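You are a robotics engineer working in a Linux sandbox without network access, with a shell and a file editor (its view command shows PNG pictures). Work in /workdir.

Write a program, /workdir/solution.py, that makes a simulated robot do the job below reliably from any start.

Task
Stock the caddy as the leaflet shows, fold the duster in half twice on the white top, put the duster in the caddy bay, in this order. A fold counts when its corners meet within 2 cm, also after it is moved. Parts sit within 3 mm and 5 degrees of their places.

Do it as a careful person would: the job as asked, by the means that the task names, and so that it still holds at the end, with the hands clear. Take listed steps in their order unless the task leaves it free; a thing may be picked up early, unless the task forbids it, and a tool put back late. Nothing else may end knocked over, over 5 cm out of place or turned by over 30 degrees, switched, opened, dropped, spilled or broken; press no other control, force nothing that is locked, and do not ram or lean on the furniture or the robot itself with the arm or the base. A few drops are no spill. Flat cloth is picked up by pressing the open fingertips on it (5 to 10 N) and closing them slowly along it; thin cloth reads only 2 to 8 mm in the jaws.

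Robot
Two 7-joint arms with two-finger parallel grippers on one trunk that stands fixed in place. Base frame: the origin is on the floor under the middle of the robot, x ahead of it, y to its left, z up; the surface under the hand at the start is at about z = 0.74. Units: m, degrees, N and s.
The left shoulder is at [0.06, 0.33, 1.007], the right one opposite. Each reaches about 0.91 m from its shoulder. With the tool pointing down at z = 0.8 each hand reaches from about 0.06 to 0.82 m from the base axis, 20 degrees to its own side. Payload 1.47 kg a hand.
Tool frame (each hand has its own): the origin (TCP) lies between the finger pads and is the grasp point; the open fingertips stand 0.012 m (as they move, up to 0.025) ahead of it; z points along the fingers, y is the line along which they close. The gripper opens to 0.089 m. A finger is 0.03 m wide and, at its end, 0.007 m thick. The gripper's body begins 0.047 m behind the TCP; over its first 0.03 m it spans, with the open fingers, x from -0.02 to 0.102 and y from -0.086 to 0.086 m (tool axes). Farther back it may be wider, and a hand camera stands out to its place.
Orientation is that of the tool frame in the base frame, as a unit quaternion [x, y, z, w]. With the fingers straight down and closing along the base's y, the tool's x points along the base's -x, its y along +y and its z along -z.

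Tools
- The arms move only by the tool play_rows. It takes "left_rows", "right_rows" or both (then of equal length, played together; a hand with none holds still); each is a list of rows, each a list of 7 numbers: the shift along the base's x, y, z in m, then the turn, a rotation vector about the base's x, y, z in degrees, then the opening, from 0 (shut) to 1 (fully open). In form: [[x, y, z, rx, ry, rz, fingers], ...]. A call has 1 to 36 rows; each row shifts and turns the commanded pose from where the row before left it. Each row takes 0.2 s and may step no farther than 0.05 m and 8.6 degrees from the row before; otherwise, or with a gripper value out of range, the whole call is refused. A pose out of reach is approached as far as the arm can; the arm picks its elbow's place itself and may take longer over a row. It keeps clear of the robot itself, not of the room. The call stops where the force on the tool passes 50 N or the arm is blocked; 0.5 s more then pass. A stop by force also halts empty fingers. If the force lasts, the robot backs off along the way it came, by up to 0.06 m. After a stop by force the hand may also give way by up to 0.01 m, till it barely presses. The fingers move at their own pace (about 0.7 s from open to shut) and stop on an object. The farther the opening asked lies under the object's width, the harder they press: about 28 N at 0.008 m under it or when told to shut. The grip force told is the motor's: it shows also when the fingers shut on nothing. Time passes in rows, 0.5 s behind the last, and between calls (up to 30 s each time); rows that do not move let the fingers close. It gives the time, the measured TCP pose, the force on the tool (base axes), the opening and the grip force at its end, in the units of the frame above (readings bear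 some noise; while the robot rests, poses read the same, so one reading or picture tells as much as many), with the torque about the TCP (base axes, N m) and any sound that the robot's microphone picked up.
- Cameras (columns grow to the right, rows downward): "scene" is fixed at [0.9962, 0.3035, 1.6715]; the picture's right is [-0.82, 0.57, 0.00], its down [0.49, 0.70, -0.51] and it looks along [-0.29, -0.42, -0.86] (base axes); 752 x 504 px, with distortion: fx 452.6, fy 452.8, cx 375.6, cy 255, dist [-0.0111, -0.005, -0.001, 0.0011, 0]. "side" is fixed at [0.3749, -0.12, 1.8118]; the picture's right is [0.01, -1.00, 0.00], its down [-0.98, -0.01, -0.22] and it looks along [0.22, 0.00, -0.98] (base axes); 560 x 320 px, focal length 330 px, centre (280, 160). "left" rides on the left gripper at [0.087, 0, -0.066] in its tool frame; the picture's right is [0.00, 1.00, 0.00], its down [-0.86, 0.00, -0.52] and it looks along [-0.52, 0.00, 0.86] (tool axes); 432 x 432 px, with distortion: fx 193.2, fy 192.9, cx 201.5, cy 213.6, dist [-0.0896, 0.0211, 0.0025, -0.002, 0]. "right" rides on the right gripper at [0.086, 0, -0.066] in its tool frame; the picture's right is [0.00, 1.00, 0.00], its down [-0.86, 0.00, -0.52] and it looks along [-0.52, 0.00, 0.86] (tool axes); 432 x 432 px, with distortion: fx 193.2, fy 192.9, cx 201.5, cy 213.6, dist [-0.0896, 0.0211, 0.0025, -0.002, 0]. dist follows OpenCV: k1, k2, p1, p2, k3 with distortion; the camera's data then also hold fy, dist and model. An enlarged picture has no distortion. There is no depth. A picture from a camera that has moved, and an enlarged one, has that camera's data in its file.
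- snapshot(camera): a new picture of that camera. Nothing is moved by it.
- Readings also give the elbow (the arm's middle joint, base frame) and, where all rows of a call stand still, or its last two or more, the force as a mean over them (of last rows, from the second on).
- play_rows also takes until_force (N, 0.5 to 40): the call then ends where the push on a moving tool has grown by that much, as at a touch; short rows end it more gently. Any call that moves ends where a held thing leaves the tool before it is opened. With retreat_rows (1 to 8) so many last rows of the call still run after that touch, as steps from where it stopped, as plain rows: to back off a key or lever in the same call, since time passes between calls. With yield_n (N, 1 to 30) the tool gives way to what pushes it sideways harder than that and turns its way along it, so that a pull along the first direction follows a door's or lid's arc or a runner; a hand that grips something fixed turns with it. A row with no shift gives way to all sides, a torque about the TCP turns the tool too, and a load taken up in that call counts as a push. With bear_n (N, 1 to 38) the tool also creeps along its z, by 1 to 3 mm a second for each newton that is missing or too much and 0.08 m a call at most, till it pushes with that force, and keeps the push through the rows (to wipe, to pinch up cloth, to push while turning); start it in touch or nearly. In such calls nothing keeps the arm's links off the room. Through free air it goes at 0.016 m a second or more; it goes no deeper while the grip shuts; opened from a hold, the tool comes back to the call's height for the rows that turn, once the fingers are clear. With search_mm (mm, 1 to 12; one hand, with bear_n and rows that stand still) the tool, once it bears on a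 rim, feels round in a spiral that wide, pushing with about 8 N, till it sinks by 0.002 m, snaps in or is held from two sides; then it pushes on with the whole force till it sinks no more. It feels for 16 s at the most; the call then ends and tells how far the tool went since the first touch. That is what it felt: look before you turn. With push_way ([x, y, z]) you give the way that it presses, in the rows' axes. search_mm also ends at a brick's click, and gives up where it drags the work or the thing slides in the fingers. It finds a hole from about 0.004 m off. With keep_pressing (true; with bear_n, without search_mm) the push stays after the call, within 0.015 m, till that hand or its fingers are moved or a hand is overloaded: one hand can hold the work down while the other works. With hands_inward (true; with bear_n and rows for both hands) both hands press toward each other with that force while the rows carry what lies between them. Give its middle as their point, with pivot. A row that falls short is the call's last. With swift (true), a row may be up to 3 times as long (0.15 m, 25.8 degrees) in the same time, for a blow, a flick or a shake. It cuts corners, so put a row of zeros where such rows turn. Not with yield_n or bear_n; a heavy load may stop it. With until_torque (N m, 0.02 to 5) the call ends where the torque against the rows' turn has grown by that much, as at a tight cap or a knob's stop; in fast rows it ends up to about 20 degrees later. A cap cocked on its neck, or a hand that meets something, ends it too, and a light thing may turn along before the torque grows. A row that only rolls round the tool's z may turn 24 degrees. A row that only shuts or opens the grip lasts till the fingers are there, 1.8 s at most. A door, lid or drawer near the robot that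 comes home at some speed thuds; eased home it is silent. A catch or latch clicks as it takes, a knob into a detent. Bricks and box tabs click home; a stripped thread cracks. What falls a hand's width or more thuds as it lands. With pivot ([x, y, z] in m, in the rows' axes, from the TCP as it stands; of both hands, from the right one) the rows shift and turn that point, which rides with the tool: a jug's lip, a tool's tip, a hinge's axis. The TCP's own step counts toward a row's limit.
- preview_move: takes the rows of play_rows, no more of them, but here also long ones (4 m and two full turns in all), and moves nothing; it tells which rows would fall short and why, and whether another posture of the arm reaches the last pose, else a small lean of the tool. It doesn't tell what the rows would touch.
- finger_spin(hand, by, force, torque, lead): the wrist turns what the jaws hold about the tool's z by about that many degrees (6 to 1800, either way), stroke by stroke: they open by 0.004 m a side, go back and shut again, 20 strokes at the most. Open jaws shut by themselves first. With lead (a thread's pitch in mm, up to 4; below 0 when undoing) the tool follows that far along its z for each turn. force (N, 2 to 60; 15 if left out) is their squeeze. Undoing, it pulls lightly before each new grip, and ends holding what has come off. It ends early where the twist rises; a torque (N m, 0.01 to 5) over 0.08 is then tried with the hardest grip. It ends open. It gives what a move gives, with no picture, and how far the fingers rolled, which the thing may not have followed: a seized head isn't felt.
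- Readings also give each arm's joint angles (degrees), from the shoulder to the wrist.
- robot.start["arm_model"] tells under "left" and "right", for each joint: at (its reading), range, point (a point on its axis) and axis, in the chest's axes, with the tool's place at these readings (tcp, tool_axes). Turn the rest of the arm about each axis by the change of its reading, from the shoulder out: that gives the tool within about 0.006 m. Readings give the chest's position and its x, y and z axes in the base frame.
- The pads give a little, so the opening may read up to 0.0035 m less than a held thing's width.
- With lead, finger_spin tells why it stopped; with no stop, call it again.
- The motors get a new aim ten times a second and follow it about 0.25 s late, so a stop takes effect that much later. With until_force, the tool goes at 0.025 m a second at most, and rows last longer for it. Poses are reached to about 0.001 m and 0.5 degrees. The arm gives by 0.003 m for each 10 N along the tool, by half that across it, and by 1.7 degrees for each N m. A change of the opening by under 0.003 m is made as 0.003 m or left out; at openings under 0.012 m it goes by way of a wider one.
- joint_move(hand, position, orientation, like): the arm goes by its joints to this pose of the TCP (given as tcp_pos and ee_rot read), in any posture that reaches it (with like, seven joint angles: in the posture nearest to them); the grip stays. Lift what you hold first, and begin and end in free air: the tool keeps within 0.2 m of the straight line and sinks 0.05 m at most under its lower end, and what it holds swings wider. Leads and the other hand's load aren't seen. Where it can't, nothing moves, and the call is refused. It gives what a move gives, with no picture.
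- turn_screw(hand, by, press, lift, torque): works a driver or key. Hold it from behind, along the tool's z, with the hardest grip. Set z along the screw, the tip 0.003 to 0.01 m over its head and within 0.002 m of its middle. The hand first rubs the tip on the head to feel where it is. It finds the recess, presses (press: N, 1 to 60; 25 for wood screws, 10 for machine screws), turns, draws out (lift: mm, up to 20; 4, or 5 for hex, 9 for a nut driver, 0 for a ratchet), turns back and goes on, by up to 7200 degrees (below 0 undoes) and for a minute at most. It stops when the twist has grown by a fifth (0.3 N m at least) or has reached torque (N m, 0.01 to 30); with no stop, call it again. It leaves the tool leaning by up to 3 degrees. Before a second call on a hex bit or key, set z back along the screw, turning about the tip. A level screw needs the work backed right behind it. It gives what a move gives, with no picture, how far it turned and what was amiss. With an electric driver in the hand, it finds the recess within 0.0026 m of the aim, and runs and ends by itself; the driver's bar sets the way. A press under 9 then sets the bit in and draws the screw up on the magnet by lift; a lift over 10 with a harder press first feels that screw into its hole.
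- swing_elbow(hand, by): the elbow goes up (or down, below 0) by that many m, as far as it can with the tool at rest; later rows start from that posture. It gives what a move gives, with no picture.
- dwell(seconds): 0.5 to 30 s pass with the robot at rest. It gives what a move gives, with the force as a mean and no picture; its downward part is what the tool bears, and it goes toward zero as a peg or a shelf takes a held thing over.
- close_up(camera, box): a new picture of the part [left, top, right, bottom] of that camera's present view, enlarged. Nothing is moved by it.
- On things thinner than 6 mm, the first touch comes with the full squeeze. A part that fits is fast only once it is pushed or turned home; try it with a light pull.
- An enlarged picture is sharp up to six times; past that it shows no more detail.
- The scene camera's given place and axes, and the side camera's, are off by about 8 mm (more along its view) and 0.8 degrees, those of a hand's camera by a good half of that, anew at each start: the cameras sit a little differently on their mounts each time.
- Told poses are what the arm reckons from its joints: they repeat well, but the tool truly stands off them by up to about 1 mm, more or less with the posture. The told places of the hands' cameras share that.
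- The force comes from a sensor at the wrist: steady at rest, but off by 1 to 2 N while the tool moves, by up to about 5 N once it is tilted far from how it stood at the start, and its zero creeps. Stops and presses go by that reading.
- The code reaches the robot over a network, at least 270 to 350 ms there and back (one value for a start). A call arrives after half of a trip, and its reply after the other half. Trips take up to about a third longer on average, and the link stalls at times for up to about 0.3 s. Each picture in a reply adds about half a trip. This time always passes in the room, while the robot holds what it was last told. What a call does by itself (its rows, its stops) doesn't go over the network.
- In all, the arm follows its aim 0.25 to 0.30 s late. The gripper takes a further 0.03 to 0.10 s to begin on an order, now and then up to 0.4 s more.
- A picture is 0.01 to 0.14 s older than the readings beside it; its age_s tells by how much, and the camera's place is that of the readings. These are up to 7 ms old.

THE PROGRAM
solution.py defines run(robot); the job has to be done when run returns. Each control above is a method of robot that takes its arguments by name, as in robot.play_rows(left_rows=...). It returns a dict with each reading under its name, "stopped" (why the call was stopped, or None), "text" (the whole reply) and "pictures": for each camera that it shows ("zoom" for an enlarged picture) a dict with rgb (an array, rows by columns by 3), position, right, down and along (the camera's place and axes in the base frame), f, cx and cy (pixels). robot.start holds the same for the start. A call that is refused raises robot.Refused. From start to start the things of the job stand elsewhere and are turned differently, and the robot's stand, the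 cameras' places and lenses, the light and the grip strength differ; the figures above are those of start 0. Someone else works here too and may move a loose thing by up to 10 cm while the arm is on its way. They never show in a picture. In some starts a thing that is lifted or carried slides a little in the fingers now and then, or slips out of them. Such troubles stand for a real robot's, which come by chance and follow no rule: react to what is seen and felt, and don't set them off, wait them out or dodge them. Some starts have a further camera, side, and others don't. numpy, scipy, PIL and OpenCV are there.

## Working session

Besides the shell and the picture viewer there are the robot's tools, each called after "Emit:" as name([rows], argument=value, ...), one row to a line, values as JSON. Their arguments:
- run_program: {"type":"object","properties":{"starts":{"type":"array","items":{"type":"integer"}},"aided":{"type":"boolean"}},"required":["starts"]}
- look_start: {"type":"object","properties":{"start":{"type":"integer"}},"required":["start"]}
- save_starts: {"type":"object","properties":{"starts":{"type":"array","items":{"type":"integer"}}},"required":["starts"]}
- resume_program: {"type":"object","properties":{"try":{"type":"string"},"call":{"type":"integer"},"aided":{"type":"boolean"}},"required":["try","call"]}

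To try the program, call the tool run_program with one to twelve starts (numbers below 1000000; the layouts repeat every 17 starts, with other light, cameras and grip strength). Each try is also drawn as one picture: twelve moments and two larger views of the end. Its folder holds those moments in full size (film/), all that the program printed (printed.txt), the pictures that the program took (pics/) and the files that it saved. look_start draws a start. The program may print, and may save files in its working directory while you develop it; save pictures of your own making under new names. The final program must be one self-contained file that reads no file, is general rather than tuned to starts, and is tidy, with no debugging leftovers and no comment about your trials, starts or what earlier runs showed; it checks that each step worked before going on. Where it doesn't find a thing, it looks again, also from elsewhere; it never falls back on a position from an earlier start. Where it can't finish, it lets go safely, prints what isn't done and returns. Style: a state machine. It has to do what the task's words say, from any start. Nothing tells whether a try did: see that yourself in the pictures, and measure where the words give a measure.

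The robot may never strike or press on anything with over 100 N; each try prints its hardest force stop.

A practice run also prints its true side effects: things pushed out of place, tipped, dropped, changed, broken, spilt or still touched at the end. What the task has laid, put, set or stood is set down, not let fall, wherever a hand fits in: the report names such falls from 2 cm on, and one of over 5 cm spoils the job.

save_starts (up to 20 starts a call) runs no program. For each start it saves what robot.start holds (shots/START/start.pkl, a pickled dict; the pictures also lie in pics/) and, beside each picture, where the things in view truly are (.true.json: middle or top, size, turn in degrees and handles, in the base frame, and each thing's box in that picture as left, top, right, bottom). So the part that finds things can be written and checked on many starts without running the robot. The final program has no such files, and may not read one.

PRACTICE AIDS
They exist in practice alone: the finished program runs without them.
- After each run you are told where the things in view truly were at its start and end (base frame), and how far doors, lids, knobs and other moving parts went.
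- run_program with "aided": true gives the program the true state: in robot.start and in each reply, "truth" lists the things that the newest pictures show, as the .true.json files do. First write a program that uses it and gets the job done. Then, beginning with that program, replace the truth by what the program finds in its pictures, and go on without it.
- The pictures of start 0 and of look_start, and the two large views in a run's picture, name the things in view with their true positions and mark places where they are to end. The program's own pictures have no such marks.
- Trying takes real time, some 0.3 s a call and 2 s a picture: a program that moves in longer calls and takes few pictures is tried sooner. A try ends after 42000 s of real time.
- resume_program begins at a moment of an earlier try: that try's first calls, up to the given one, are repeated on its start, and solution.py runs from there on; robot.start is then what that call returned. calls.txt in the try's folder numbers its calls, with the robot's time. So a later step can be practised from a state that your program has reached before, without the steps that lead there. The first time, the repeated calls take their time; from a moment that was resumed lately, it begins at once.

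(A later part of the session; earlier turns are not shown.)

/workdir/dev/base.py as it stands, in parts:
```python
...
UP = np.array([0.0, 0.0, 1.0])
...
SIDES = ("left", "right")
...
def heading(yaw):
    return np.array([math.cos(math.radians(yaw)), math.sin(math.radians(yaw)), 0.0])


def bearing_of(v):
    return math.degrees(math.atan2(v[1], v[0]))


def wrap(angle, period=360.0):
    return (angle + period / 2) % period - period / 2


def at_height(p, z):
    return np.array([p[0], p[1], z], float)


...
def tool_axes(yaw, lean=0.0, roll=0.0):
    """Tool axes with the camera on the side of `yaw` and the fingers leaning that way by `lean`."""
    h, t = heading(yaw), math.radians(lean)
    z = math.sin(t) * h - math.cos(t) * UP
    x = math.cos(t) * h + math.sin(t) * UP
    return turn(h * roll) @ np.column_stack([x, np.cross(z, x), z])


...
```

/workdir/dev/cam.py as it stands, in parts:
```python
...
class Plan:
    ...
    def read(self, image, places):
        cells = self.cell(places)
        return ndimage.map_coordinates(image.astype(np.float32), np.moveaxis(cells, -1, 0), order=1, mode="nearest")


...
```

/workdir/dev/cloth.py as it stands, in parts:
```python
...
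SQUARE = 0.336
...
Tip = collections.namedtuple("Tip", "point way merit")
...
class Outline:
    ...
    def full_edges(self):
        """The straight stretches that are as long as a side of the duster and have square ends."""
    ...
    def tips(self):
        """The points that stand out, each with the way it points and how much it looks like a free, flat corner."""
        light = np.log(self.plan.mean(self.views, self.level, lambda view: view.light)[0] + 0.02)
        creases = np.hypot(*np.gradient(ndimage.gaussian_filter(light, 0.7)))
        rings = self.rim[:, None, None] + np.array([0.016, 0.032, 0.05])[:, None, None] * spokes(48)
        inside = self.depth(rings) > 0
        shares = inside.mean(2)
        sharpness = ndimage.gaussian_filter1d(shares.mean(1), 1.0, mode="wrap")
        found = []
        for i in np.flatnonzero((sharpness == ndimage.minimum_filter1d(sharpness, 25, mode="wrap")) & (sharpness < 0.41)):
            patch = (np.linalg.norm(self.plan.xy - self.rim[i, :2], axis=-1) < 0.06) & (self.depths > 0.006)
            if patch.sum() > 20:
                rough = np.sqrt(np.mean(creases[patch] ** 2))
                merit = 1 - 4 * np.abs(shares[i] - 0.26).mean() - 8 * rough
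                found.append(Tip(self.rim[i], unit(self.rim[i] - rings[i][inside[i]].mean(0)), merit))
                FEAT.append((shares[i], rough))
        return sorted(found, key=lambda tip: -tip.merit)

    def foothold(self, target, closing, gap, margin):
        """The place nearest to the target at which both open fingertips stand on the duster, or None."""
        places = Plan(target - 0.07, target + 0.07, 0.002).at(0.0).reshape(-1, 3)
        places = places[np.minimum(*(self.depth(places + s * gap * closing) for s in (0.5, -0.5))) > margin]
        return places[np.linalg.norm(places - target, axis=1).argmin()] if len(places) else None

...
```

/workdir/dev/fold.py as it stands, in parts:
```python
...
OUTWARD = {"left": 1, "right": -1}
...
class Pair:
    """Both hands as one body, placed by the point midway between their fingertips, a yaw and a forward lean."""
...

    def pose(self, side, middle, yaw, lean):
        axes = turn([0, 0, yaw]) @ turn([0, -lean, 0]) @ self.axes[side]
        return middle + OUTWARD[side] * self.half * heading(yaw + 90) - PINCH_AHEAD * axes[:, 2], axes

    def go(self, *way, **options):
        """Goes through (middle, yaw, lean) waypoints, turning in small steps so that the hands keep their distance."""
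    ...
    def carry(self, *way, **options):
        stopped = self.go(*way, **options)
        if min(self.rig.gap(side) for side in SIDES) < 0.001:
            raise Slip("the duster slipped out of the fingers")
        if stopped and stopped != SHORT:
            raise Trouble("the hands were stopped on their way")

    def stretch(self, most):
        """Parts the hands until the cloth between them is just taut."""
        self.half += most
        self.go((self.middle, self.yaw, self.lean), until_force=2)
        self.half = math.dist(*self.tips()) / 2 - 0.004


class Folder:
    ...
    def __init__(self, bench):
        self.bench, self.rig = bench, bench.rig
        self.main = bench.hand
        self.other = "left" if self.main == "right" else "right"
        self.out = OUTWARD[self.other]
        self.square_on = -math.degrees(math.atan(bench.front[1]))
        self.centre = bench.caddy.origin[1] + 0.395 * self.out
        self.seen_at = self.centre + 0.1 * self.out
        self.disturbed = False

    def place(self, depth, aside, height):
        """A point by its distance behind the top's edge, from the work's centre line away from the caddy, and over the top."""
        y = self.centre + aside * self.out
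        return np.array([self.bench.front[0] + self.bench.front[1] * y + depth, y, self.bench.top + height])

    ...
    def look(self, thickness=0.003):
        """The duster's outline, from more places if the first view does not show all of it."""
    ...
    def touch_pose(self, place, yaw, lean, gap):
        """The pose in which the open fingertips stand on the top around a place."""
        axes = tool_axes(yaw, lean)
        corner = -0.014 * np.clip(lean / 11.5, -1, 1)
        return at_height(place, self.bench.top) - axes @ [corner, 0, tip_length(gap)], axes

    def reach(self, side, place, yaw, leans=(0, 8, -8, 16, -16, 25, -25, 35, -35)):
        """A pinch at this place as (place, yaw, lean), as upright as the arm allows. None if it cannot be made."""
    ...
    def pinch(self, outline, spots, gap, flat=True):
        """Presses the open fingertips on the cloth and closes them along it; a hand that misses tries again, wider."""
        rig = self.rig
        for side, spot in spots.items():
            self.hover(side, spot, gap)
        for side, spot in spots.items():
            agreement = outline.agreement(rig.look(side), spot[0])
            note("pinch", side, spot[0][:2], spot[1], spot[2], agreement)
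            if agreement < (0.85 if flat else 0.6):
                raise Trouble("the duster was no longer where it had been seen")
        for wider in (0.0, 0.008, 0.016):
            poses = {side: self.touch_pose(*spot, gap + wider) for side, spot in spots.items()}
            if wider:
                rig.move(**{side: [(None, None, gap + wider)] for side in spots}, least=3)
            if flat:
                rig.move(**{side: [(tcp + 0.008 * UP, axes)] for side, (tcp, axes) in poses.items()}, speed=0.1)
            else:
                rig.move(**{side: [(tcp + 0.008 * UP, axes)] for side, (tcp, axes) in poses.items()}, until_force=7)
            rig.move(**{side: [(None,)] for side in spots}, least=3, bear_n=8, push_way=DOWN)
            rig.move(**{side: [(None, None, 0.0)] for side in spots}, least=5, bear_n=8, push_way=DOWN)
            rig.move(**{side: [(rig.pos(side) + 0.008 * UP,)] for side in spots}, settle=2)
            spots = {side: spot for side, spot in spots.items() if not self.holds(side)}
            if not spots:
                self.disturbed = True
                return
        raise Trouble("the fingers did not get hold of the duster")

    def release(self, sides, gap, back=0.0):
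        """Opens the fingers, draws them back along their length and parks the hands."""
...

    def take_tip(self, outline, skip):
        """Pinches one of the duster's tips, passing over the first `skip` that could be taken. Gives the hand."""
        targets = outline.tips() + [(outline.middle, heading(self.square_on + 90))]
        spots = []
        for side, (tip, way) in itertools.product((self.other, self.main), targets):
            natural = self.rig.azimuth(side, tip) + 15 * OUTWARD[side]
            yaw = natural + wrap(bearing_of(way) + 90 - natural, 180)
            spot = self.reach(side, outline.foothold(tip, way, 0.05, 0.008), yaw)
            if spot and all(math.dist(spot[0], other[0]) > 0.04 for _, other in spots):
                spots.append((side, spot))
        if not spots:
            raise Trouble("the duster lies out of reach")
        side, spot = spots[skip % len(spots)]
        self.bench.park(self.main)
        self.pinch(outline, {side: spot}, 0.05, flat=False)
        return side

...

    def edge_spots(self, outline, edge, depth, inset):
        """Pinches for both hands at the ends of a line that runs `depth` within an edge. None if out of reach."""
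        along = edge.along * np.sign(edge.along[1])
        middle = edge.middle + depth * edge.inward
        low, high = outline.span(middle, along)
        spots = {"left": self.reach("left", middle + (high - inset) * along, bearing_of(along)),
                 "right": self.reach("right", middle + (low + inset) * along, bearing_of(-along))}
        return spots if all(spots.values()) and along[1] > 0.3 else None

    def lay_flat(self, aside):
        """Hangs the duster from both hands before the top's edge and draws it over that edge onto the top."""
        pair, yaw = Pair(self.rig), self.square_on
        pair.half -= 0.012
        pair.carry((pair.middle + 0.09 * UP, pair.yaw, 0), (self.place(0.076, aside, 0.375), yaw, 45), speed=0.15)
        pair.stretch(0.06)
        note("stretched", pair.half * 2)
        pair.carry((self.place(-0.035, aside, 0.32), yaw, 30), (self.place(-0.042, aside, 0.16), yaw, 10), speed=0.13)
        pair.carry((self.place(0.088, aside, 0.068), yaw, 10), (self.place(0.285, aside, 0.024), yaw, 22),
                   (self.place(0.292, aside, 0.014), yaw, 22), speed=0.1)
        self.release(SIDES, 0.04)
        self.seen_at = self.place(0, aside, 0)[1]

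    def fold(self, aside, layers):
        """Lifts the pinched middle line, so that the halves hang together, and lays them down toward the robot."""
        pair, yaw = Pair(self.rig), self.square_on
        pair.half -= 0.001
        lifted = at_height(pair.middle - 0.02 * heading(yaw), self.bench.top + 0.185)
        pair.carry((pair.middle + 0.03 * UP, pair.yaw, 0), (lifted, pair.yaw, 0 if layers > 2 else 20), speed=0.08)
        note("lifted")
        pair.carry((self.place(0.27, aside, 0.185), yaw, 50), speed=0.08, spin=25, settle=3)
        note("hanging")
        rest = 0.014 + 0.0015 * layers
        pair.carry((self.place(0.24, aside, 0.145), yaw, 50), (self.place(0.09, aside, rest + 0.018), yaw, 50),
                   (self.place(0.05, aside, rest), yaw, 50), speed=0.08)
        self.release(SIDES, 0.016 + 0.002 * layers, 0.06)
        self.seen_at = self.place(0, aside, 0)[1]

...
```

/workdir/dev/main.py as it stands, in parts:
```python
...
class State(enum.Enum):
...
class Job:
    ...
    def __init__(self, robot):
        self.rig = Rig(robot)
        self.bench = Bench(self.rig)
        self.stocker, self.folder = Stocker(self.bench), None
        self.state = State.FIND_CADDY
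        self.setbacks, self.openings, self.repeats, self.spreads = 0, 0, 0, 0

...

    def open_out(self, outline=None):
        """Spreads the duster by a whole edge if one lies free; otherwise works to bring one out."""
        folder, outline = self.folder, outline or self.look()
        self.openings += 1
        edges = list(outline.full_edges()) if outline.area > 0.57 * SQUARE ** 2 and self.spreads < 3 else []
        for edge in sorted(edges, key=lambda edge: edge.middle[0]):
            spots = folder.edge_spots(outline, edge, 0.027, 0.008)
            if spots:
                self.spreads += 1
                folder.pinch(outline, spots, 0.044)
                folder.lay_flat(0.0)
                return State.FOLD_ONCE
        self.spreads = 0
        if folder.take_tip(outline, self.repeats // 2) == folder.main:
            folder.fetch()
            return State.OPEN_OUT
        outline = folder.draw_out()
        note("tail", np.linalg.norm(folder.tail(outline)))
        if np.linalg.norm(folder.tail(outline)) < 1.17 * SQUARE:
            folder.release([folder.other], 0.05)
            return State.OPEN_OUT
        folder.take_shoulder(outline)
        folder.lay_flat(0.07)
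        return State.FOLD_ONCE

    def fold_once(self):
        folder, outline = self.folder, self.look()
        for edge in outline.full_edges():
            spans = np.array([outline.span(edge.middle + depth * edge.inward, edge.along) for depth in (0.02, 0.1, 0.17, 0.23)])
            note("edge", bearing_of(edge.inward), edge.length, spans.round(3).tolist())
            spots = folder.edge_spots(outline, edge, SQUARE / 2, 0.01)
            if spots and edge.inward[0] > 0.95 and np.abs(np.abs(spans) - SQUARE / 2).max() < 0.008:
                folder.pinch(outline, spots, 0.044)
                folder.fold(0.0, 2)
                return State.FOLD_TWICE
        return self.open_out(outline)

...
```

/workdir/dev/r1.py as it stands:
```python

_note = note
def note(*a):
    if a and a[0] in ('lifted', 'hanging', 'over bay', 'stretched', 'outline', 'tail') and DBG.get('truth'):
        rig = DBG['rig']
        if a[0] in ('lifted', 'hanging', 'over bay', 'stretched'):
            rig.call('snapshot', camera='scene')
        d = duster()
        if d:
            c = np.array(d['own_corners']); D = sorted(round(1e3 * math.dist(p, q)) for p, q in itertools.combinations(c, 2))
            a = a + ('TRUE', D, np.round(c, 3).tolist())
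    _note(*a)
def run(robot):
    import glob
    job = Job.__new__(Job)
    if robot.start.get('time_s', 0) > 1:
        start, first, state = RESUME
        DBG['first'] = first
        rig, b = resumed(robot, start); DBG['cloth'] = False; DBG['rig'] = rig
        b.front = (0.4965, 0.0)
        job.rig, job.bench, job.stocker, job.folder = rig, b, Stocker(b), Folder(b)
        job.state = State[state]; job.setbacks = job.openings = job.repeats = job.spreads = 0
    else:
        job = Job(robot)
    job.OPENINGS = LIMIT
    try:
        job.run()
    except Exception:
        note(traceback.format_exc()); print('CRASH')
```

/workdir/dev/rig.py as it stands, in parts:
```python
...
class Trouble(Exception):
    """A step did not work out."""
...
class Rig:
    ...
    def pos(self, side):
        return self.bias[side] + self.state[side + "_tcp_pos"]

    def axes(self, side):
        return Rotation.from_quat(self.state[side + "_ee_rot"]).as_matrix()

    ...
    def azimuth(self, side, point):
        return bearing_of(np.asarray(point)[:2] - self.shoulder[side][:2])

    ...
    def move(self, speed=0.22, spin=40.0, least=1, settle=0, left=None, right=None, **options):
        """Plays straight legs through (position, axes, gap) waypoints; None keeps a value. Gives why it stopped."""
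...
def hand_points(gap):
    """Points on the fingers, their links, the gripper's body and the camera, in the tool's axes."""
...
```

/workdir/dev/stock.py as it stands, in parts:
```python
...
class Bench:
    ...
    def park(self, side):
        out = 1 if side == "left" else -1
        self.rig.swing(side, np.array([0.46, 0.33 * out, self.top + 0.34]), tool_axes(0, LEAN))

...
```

View /workdir/v/a.png

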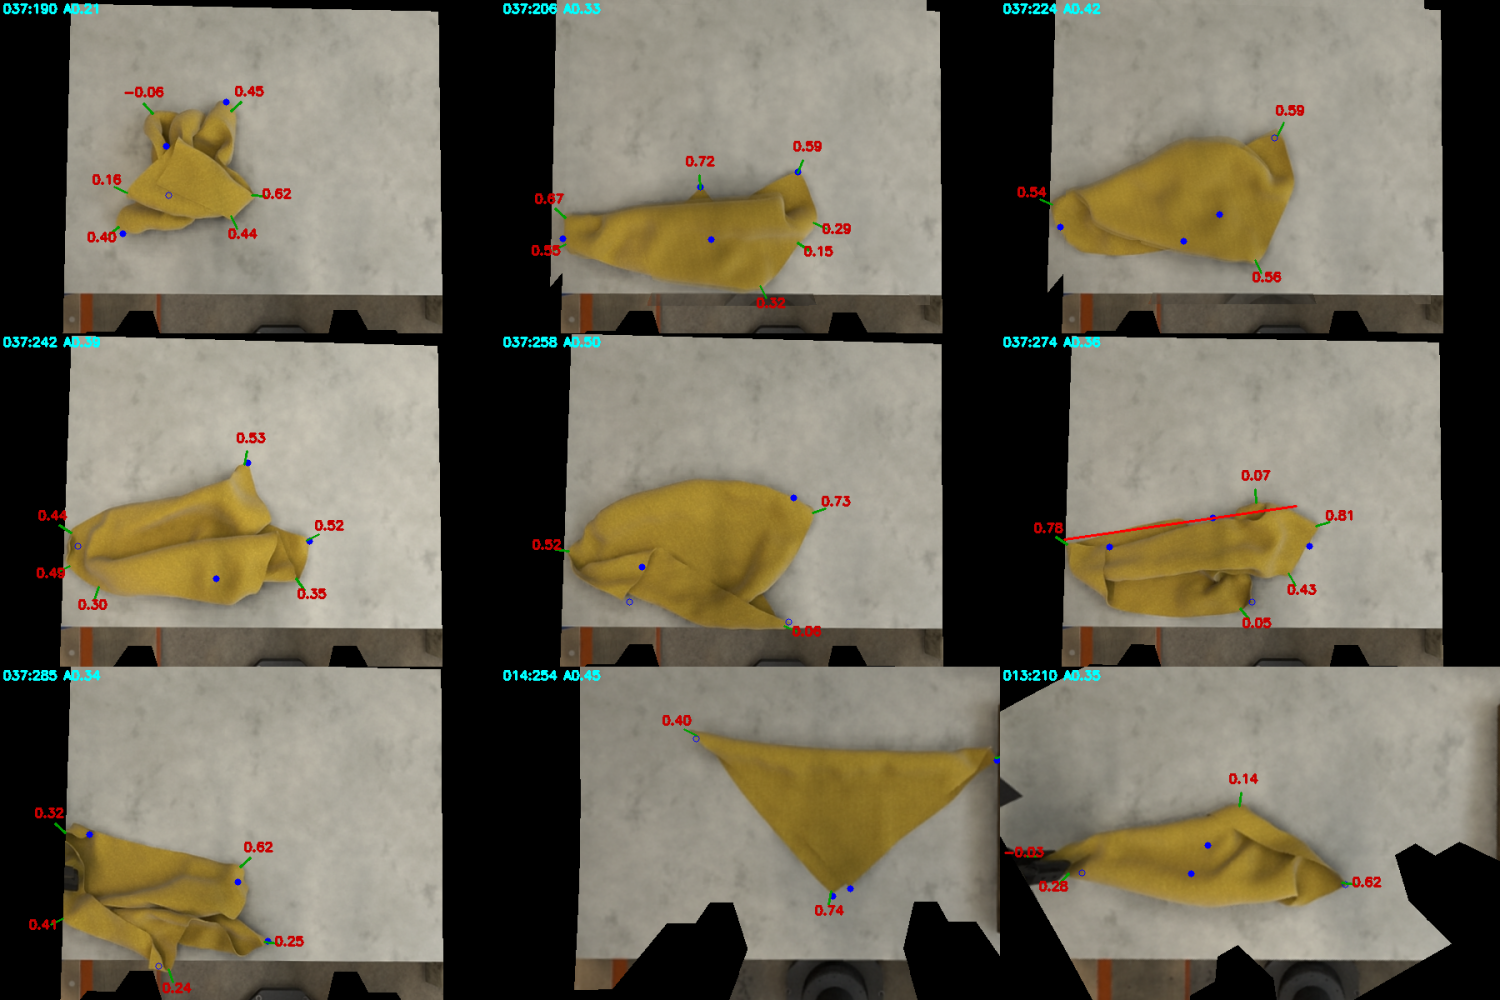

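```bash
cd /workdir/dev; python3 - <<'EOF'
s=open('cloth.py').read()
s=s.replace("                FEAT.append((shares[i], rough))\n","")
open('cloth.py','w').write(s)
s=open('fold.py').read()
a=s.index("    def take_tip(self"); b=s.index("    def edge_spots")
s=s[:a]+'''    def tip_spots(self, outline, side, tip):
        """The ways in which a hand can pinch a tip, as (merit, spot), the best first."""
        found = []
        for yaw in OUTWARD[side] * np.arange(-60, 121, 15):
            closing = heading(yaw + 90)
            spot = self.reach(side, outline.foothold(tip.point, closing, 0.046, 0.006), yaw)
            if spot:
                deepest = max(math.dist(tip.point, spot[0] + s * closing) for s in (0.023, -0.023))
                found.append((tip.merit - 8 * max(deepest - 0.055, 0) - 0.3 * max(0.7 - abs(closing @ tip.way), 0)
                              - 0.002 * abs(spot[2]) - 0.0005 * abs(yaw - 50 * OUTWARD[side]), spot))
        return sorted(found, key=lambda way: -way[0])

    def hands_fit(self, spots):
        left, right = (tcp + hand_points(0.06) @ axes.T for tcp, axes in (self.touch_pose(*spots[side], 0.05) for side in SIDES))
        return np.linalg.norm(left[:, None] - right, axis=-1).min() > 0.06

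    def pair_spots(self, outline, whim):
        """Pinches on two tips, if possible about as far apart as two corners are; `whim` brings chance into the choice."""
        tips = [tip._replace(merit=tip.merit + whim * self.dice.normal()) for tip in outline.tips()]
        ways = {side: [(tip, *way) for tip in tips for way in self.tip_spots(outline, side, tip)[:5]] for side in SIDES}
        pairs = []
        for (a, merit_a, left), (b, merit_b, right) in itertools.product(ways["left"], ways["right"]):
            apart = math.dist(a.point, b.point)
            if 0.15 < apart < 1.22 * SQUARE and (left[0] - right[0])[1] > 0.35 * math.dist(left[0], right[0]):
                pairs.append((merit_a + merit_b - 1.5 * max(0.26 - apart, 0) - 4 * max(apart - 0.36, 0), dict(left=left, right=right)))
        note("tips", [(t.point[:2].round(3).tolist(), round(float(t.merit), 2)) for t in tips], len(pairs))
        return next((spots for _, spots in sorted(pairs, key=lambda pair: -pair[0]) if self.hands_fit(spots)), None)

    def shake_out(self, outline):
        """Lets the duster hang from one hand and draws it out along the middle of the top."""
        rig, tips = self.rig, outline.tips() + [Tip(outline.middle, heading(90), -1.0)]
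        ways = [(merit + 0.2 * self.dice.normal(), side, spot) for side in SIDES for tip in tips
                for merit, spot in self.tip_spots(outline, side, tip)[:1]]
        if not ways:
            raise Trouble("the duster lies out of reach")
        _, side, spot = max(ways, key=lambda way: way[0] + 0.3 * (way[1] == self.other))
        self.bench.park(self.main)
        self.pinch(outline, {side: spot}, 0.046, flat=False)
        end = self.place(0.15, 0.27 if side == self.other else 0.12, 0.04)
        lifted, high = rig.pos(side) + 0.16 * UP, tool_axes(self.square_on, 45)
        rig.go(side, (lifted, tool_axes(rig.azimuth(side, lifted), 30)), (at_height(lifted, self.bench.top + 0.4), high),
               (self.place(0.12, -0.1, 0.45), high), speed=0.16, settle=3)
        rig.go(side, (end, tool_axes(rig.azimuth(side, end), 30)), speed=0.13)
        self.release([side], 0.05)
        self.seen_at = self.centre + 0.08 * self.out

'''+s[b:]
a=s.index("    def lay_flat(self"); b=s.index("    def fold(self")
s=s[:a]+'''    def lay_flat(self, depth):
        """Hangs the duster from both hands before the top's edge and draws it over that edge, this deep onto the top."""
        pair, yaw = Pair(self.rig), self.square_on
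        pair.half -= 0.012
        pair.carry((pair.middle + 0.05 * UP, pair.yaw, 0), speed=0.12)
        pair.upright()
        pair.carry((self.place(0.076, 0.02, 0.375), yaw, 45), speed=0.15)
        pair.stretch(0.24)
        note("stretched", pair.half * 2)
        aside = max(pair.half - 0.16, 0.0)
        pair.carry((self.place(-0.035, aside, 0.32), yaw, 30), (self.place(-0.042, aside, 0.16), yaw, 10), speed=0.13)
        lean = 22 + 300 * (depth - 0.29)
        pair.carry((self.place(0.088, aside, 0.068), yaw, 10), (self.place(depth - 0.007, aside, 0.024), yaw, lean),
                   (self.place(depth, aside, 0.014), yaw, lean), speed=0.1)
        self.release(SIDES, 0.04)
        self.seen_at = self.place(0, aside, 0)[1]

'''+s[b:]
s=s.replace('''    def pose(self, side, middle''','''    def upright(self):
        """From the next move on, the fingers point straight down but for the pair's lean, with the cameras not facing inward."""
        for side, out in OUTWARD.items():
            outward = 90 + wrap(out * bearing_of(self.axes[side][:, 0]) - 90)
            self.axes[side] = tool_axes(out * np.clip(outward, 0, 90))

    def pose(self, side, middle''')
s=s.replace('''    def stretch(self, most):
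        """Parts the hands until the cloth between them is just taut."""
        self.half += most
''','''    def stretch(self, half):
        """Parts the hands until the cloth between them is just taut."""
        self.half = half
''')
s=s.replace("        self.disturbed = False\n","        self.disturbed, self.dice = False, np.random.default_rng(0)\n")
s=s.replace('''            poses = {side: self.touch_pose(*spot, gap + wider) for side, spot in spots.items()}
            if wider:
                rig.move(**{side: [(None, None, gap + wider)] for side in spots}, least=3)
            if flat:
                rig.move(**{side: [(tcp + 0.008 * UP, axes)] for side, (tcp, axes) in poses.items()}, speed=0.1)
            else:
                rig.move(**{side: [(tcp + 0.008 * UP, axes)] for side, (tcp, axes) in poses.items()}, until_force=7)
''','''            if wider:
                rig.move(**{side: [(rig.pos(side) + 0.012 * UP, None, gap + wider)] for side in spots}, least=3)
                places = {side: outline.foothold(place, heading(yaw + 90), gap + wider, 0.006) for side, (place, yaw, _) in spots.items()}
                spots = {side: spot if places[side] is None else (places[side], *spot[1:]) for side, spot in spots.items()}
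            poses = {side: self.touch_pose(*spot, gap + wider) for side, spot in spots.items()}
            way = {side: [(tcp + 0.008 * UP, axes)] for side, (tcp, axes) in poses.items()}
            if rig.move(**way, speed=0.1, **({} if flat else dict(until_force=7))):
                for side in spots:
                    rig.go(side, *way[side], until_force=7)
''')
open('fold.py','w').write(s)
s=open('main.py').read()
a=s.index("    def open_out("); b=s.index("    def fold_once")
s=s[:a]+'''    def open_out(self, outline=None):
        """Lays the duster out by a whole edge if one lies free, else by two of its tips; now and then shakes it out."""
        folder, outline = self.folder, outline or self.look()
        self.openings += 1
        self.lays += 1
        edges = list(outline.full_edges()) if outline.area > 0.57 * SQUARE ** 2 and self.lays < 7 else []
        for edge in sorted(edges, key=lambda edge: edge.middle[0]):
            spots = folder.edge_spots(outline, edge, 0.027, 0.008)
            if spots:
                note("BY EDGE")
                folder.pinch(outline, spots, 0.044)
                folder.lay_flat(0.29)
                return State.FOLD_ONCE
        spots = self.lays < 5 and folder.pair_spots(outline, 0.05 * (self.lays - 1))
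        if spots:
            note("BY TIPS")
            folder.pinch(outline, spots, 0.046, flat=False)
            folder.lay_flat(0.33)
            return State.FOLD_ONCE
        note("SHAKE")
        self.lays = 0
        folder.shake_out(outline)
        return State.OPEN_OUT

'''+s[b:]
s=s.replace("self.spreads","self.lays")
open('main.py','w').write(s)
s=open('r1.py').read()
s=s.replace("job.spreads","job.lays")
s=s.replace("a = a + ('TRUE', D, np.round(c, 3).tolist())","a = a + ('TRUE', D) + ((np.round(c, 3).tolist(),) if a[0] != 'outline' else ())")
open('r1.py','w').write(s)
EOF
./go 3 188 OPEN_OUT 7
```

```text
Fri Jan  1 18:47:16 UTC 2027
```

Emit:
resume_program(try="011_start3", call=188, aided=true)

```text
start 3: the program ran to its end; ended at 578 s after 92 calls; force stops 0; side effects: none; picture: runs/038_start3/film.png
truly, at the start (base frame, m): spare capacitor middle [0.548, -0.193, 0.766], turned -87.0 degrees; spare capacitor middle [0.653, -0.166, 0.766], turned -114.0 degrees; spare capacitor middle [0.678, 0.064, 0.766], turned -128.0 degrees; spare capacitor middle [0.766, -0.102, 0.766], turned -54.0 degrees; spare capacitor middle [0.764, -0.191, 0.766], turned -120.0 degrees; spare bearing middle [0.706, -0.071, 0.745], turned -85.0 degrees; spare bearing middle [0.596, -0.124, 0.745], turned -72.0 degrees; spare bearing middle [0.54, -0.128, 0.745], turned -92.0 degrees; rubber bobbin middle [0.624, -0.019, 0.753], turned -110.0 degrees; rubber bobbin middle [0.822, -0.156, 0.753], turned -71.0 degrees; duster middle [0.671, 0.211, 0.761], its own corners [[0.72, 0.25, 0.741], [0.786, 0.159, 0.742], [0.646, 0.246, 0.792], [0.588, 0.315, 0.744]], 22% lying open; white top top [0.845, -0.065, 0.74], turned -90.0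 degrees; caddy bay top [0.649, -0.375, 0.746], turned -90.0 degrees
truly, at the end (base frame, m): spare capacitor middle [0.857, -0.423, 0.772], turned -93.0 degrees; spare capacitor middle [0.858, -0.471, 0.772], turned -119.0 degrees; spare capacitor middle [0.857, -0.374, 0.772], turned -147.0 degrees; spare capacitor middle [0.857, -0.327, 0.772], turned -63.0 degrees; spare capacitor middle [0.857, -0.279, 0.772], turned -127.0 degrees; spare bearing middle [0.799, -0.326, 0.773], turned -98.0 degrees; spare bearing middle [0.799, -0.279, 0.773], turned -82.0 degrees; spare bearing middle [0.799, -0.375, 0.773], turned -105.0 degrees; rubber bobbin middle [0.798, -0.422, 0.781], turned -126.0 degrees; rubber bobbin middle [0.799, -0.471, 0.781], turned -78.0 degrees; duster middle [0.736, 0.016, 0.745], its own corners [[0.612, -0.042, 0.741], [0.872, 0.078, 0.772], [0.815, -0.102, 0.743], [0.59, -0.114, 0.741]], 55% lying open; white top top [0.845, -0.065, 0.74], turned -90.0 degrees; caddy bay top [0.65, -0.375, 0.746], turned -90.0 degrees; wooden caddy middle [0.711, -0.375, 0.769], turned -90.0 degrees
OPEN_OUT: a pose was not reached
OPEN_OUT: a pose was not reached
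OPEN_OUT: a pose was not reached
OPEN_OUT: a pose was not reached
Not done: the duster is not folded twice and in the bay.
```

```bash
cd /workdir/dev; ./ll 038 "#|reach|short|stop|REF|clear" 260; ./show 6 300 038:189-292
```

```text
 # STATE OPEN_OUT 348.8
 # outline .21 True [.679 .220] TRUE [90,102,112,147,172,252]
 # tips [([.644,.12],.62),([.602,.324],.43),([.772,.15],.42),([.656,.308],.17),([.768,.272],-.08)] 75
 # SHAKE
 # pinch left [.622 .302] 45 0 .808
 # STATE OPEN_OUT 396.2
 # outline .37 True [.662 .109] TRUE [130,139,166,223,295,359]
 # tips [([.69,-.058],.67),([.734,-.054],.62),([.58,.022],.56),([.558,.152],.44),([.646,.314],.25)] 172
 # BY TIPS
206 t405.3/114 |r[.506 .097 .978] F[. .6 .4] g82.7/0 ['right hand out of reach,approached as far as the arm can: row 1 (row 1: the arm would meet the other arm; short by .036 m and 4.0 degrees)']
REFUSED joint_move it found no way there; nothing moved
209 t408.4/116 |r[.506 .097 .978] F[-.1 .6 .5] g46.0/0 ['right hand out of reach,approached as far as the arm can: row 1 (row 1: the arm would meet the other arm; short by .039 m and 6.0 degrees)']
210 t409.4/117 |r[.506 .097 .978] F[-.1 .5 .6] g46.0/0 ['right hand out of reach,approached as far as the arm can: row 1 (row 1: the arm would meet the other arm; short by .038 m and 5.0 degrees)']
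 # TROUBLE a pose was not reached
 # STATE OPEN_OUT 416.8
 # outline .37 True [.662 .109] TRUE [130,139,166,223,295,359]
 # tips [([.69,-.058],.69),([.734,-.054],.67),([.58,.022],.61),([.558,.15],.48),([.646,.314],.24)] 172
 # BY TIPS
216 t424.4/128 |l[.561 .177 .871] F[-15.9 21. -2.8] g46.9/0 ['left hand out of reach,approached as far as the arm can: row 7 (row 7: the arm would meet the other arm; short by .009 m and 1.0 degrees)']
217 t426.2/129 |l[.548 .190 .899] F[-.9 2.2 -.7] g46.9/0 ['stops so far: 1','stopped in row 2 (left hand): the arm was blocked (hand on the other arm); the commanded pose is now the measured one']
REFUSED joint_move it found no way there; nothing moved
219 t428.6/131 |l[.570 .160 .913] F[-21.9 38.4 -22.2] g46.9/0 ['stops so far: 1']
220 t430.2/133 |l[.577 .153 .891] F[-.6 5.4 2.8] g46.9/0 ['left hand out of reach,approached as far as the arm can: row 1 (row 1: the arm would meet the other arm; short by .011 m and .0 degrees)','stops so far: 1']
 # TROUBLE a pose was not reached
221 joint t433.3/135 |l[.459 .329 1.079] F[ .8 -.2 -.3] g46.9/0 ['stops so far: 1']
222 joint t436.9/137 |r[ .461 -.329 1.080] F[.1 .4 .5] g83.6/0 ['stops so far: 1']
 # STATE OPEN_OUT 436.9
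223 t440.8/140 |r[.503 .108 .979] F[.3 .2 .7] g88.4/0 ['stops so far: 1']
 # outline .37 True [.662 .109] TRUE [130,139,166,223,295,359]
 # tips [([.736,-.054],.72),([.69,-.058],.77),([.58,.024],.57),([.558,.144],.31),([.646,.314],.15)] 173
 # BY TIPS
225 t444.7/143 |l[.566 .168 .881] F[ 3.8 5. -.1] g46.9/0 ['left hand out of reach,approached as far as the arm can: row 7 (row 7: the arm would meet the other arm; short by .01 m and 2.0 degrees)','stops so far: 1']
226 t446.0/144 |l[.562 .166 .927] F[ .9 .7 -.3] g46.9/0 ['stops so far: 1']
REFUSED joint_move it found no way there; nothing moved
228 t447.5/145 |l[.564 .162 .929] F[-.2 -.3 .3] g46.9/0 ['left hand out of reach,approached as far as the arm can: row 1 (row 1: the arm would meet the other arm; short by .014 m and 3.0 degrees)','stops so far: 1']
229 t448.6/146 |l[.564 .162 .929] F[-.3 -.1 .4] g46.9/0 ['left hand out of reach,approached as far as the arm can: row 1 (row 1: the arm would meet the other arm; short by .031 m and 3.0 degrees)','stops so far: 1']
 # TROUBLE a pose was not reached
REFUSED joint_move it found no way there; nothing moved
231 t451.1/148 |l[.460 .330 1.079] F[ 1. . -.6] g46.9/0 ['stops so far: 1']
232 joint t454.6/150 |r[ .461 -.330 1.080] F[.1 .4 .8] g88.4/0 ['stops so far: 1']
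 # STATE OPEN_OUT 454.6
233 t457.9/152 |r[.503 .110 .978] F[. .3 .9] g88.4/0 ['stops so far: 1']
 # outline .37 True [.662 .109 ] TRUE [130,139,166,223,295,359]
 # tips [([.692,-.06],.58),([.734,-.054],.63),([.58,.022],.44),([.558,.152],.4),([.644,.314],.29)] 173
 # BY TIPS
235 t461.4/156 |l[.560 .180 .875 ] F[-17.8 23.7 -1.9] g46.9/0 ['left hand out of reach,approached as far as the arm can: row 7 (row 7: the arm would meet the other arm; short by .012 m and 2.0 degrees)','stops so far: 1']
236 t463.3/157 |l[.549 .192 .901] F[-.8 4.3 -2.1] g46.9/0 ['stops so far: 2','stopped in row 2 (left hand): the arm was blocked (hand on the other arm); the commanded pose is now the measured one']
REFUSED joint_move it found no way there; nothing moved
238 t465.9/159 |l[.578 .146 .928] F[-.6 -.3 .5] g46.9/0 ['left hand out of reach,approached as far as the arm can: row 2 (row 2: the arm would meet the other arm; short by .005 m and 1.0 degrees)','stops so far: 2']
239 t469.1/161 |l[.581 .137 .842] F[-.8 . .6] g46.9/0 ['stops so far: 3','stopped in row 2 (left hand): the arm was blocked (arm near the other arm); the commanded pose is now the measured one']
 # TROUBLE a pose was not reached
240 t470.7/162 |l[.581 .138 .860] F[-.8 -.2 .3] g46.9/0 ['stops so far: 3']
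241 joint t474.8/165 |l[.459 .329 1.080] F[ 1.3 .2 -.5] g46.9/0 ['stops so far: 3']
242 joint t477.6/167 |r[ .460 -.330 1.080] F[.1 .6 .7] g88.4/0 ['stops so far: 3']
 # STATE OPEN_OUT 477.6
243 t481.5/169 |r[.505 .109 .979] F[.2 .7 .7] g88.4/0 ['stops so far: 3']
 # outline .37 True [.663 .109] TRUE [130,139,166,223,295,359]
 # SHAKE
245 joint t486.1/173 |r[ .461 -.330 1.080] F[.4 .6 .8] g88.4/0 ['stops so far: 3']
246 t490.2/176 |l[ .698 -.028 .844] F[-.2 -.3 .5] g46.9/0 ['stops so far: 3']
 # pinch left [ .692 -.03 ] 15 8 .908
248 t495.5/183 |l[ .697 -.028 .772 ] F[-.5 -.1 .3] g46.9/0 ['stops so far: 3']
249 t497.6/189 |l[ .698 -.028 .768] F[-1. .1 6.5] g45.5/1 ['stops so far: 3']
250 t500.3/198 |l[ .698 -.028 .769] F[-.3 1.3 8. ] g4.0/17 ['stops so far: 3']
251 t501.8/204 |l[ .697 -.028 .770] F[-.1 .2 .4] g4.0/17 ['stops so far: 3']
252 t506.9/227 |l[ .615 -.079 1.190] F[ 1.8 -.5 -1. ] g3.5/28 ['stops so far: 3']
253 t512.4/251 |l[.646 .290 .779] F[ .5 -.2 -.5] g3.5/27 ['stops so far: 3']
254 t514.9/260 |l[.646 .290 .778] F[ .8 -.5 -.4] g49.5/0 ['stops so far: 3']
255 t517.0/263 |l[.646 .288 .858] F[ .7 -.3 -.5] g49.5/0 ['stops so far: 3']
256 joint t519.3/265 |l[.459 .329 1.080] F[ .5 -.3 -.1] g49.5/0 ['stops so far: 3']
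 # STATE OPEN_OUT 519.3
257 t522.5/267 |r[.504 .100 .979] F[.3 .5 1.2] g88.4/0 ['stops so far: 3']
 # outline .39 True [.692 .168] TRUE [23,99,100,184,229,236]
 # tips [([.584,.106],.75),([.804,.078],.7),([.748,.038],.29),([.678,.032],.27),([.652,.326],.12),([.69,.33],.06)] 188
 # BY TIPS
259 t526.4/270 |l[.675 .305 .842] F[-1.2 -.2 .2] g46.4/0 ['stops so far: 3']
260 t528.3/272 |r[.598 .134 .844] F[.5 .4 1. ] g45.5/0 ['stops so far: 3']
 # pinch left [.674 .306] 60 0 .834
 # pinch right [.598 .134] -15 0 .970
263 t533.2/278 |l[.674 .305 .771] F[-1.1 -.3 .8] g46.4/0 |r[.597 .133 .770] F[ .4 .8 -.1] g45.5/0 ['stops so far: 3']
264 t534.7/284 |l[.674 .305 .766] F[-2.6 -.7 6.3] g46.9/0 |r[.598 .134 .766] F[-.8 .3 5.8] g46.0/1 ['stops so far: 3']
265 t542.2/326 |l[.676 .304 .768 ] F[-1.2 -2.5 8. ] g4.4/5 |r[.600 .136 .767] F[1.2 2.3 8.8] g2.9/12 ['stops so far: 3']
266 t543.8/336 |l[.673 .304 .768] F[-2. -3. .5] g4.4/5 |r[.597 .134 .768] F[1.4 3.1 .8] g2.9/12 ['stops so far: 3']
267 t546.1/347 |l[.668 .294 .819] F[-1.1 -.6 .3] g4.4/6 |r[.602 .144 .817] F[.4 .3 . ] g2.9/11 ['stops so far: 3']
268 t550.8/372 |l[.556 .121 1.130] F[ 1.2 -.8 -.6] g4.4/5 |r[ .557 -.040 1.131] F[-.1 .1 1.3] g2.9/11 ['stops so far: 3']
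269 t552.5/379 |l[.557 .132 1.131 ] F[ 1.2 -1.4 -.5] g4.4/5 |r[ .555 -.051 1.130] F[-.4 .8 1.7] g2.9/11 TOUCH ['stops so far: 3']
 # stretched .175 TRUE [68,161,186,228,264,325] [[.609,-.041,.906][.547,.103,1.118][.574,-.053,1.088][.598,-.094,.865]]
271 t556.5/399 |l[.450 .107 .920] F[-.5 -.4 -.1] g4.4/5 |r[ .451 -.067 .922] F[.6 .4 .2] g2.9/12 ['stops so far: 3']
272 t561.6/428 |l[.814 .107 .772] F[.1 .2 1.7] g4.4/6 |r[ .814 -.067 .771] F[-.1 .3 3.4] g2.9/11 ['stops so far: 3']
273 t564.1/440 |l[.814 .108 .772] F[ 1.3 -.8 1.8] g40.5/0 |r[ .814 -.067 .771] F[.1 .2 1.5] g40.0/0 ['stops so far: 3']
274 t566.2/446 |l[.814 .107 .851] F[ .7 -.4 -.5] g40.0/0 |r[ .814 -.067 .852 ] F[.2 .3 1.1] g40.0/0 ['stops so far: 3']
275 joint t569.8/450 |l[.459 .329 1.08 ] F[ .8 -.8 -.2] g40.0/0 ['stops so far: 3']
276 joint t572.7/452 |r[ .460 -.329 1.079] F[.3 .7 1.5] g40.0/0 ['stops so far: 3']
277 joint t573.9/452 |l[.459 .329 1.079] F[ .5 -.4 -.4] g40.0/0 ['stops so far: 3']
278 joint t575.0/453 |r[ .460 -.329 1.08 ] F[.2 .6 1.2] g40.0/0 ['stops so far: 3']
279 joint t576.1/454 |l[.459 .329 1.079] F[ .6 -.4 -.4] g40.0/0 ['stops so far: 3']
280 joint t577.2/455 |r[ .460 -.329 1.08 ] F[.1 .4 1.2] g40.0/0 ['stops so far: 3']
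```

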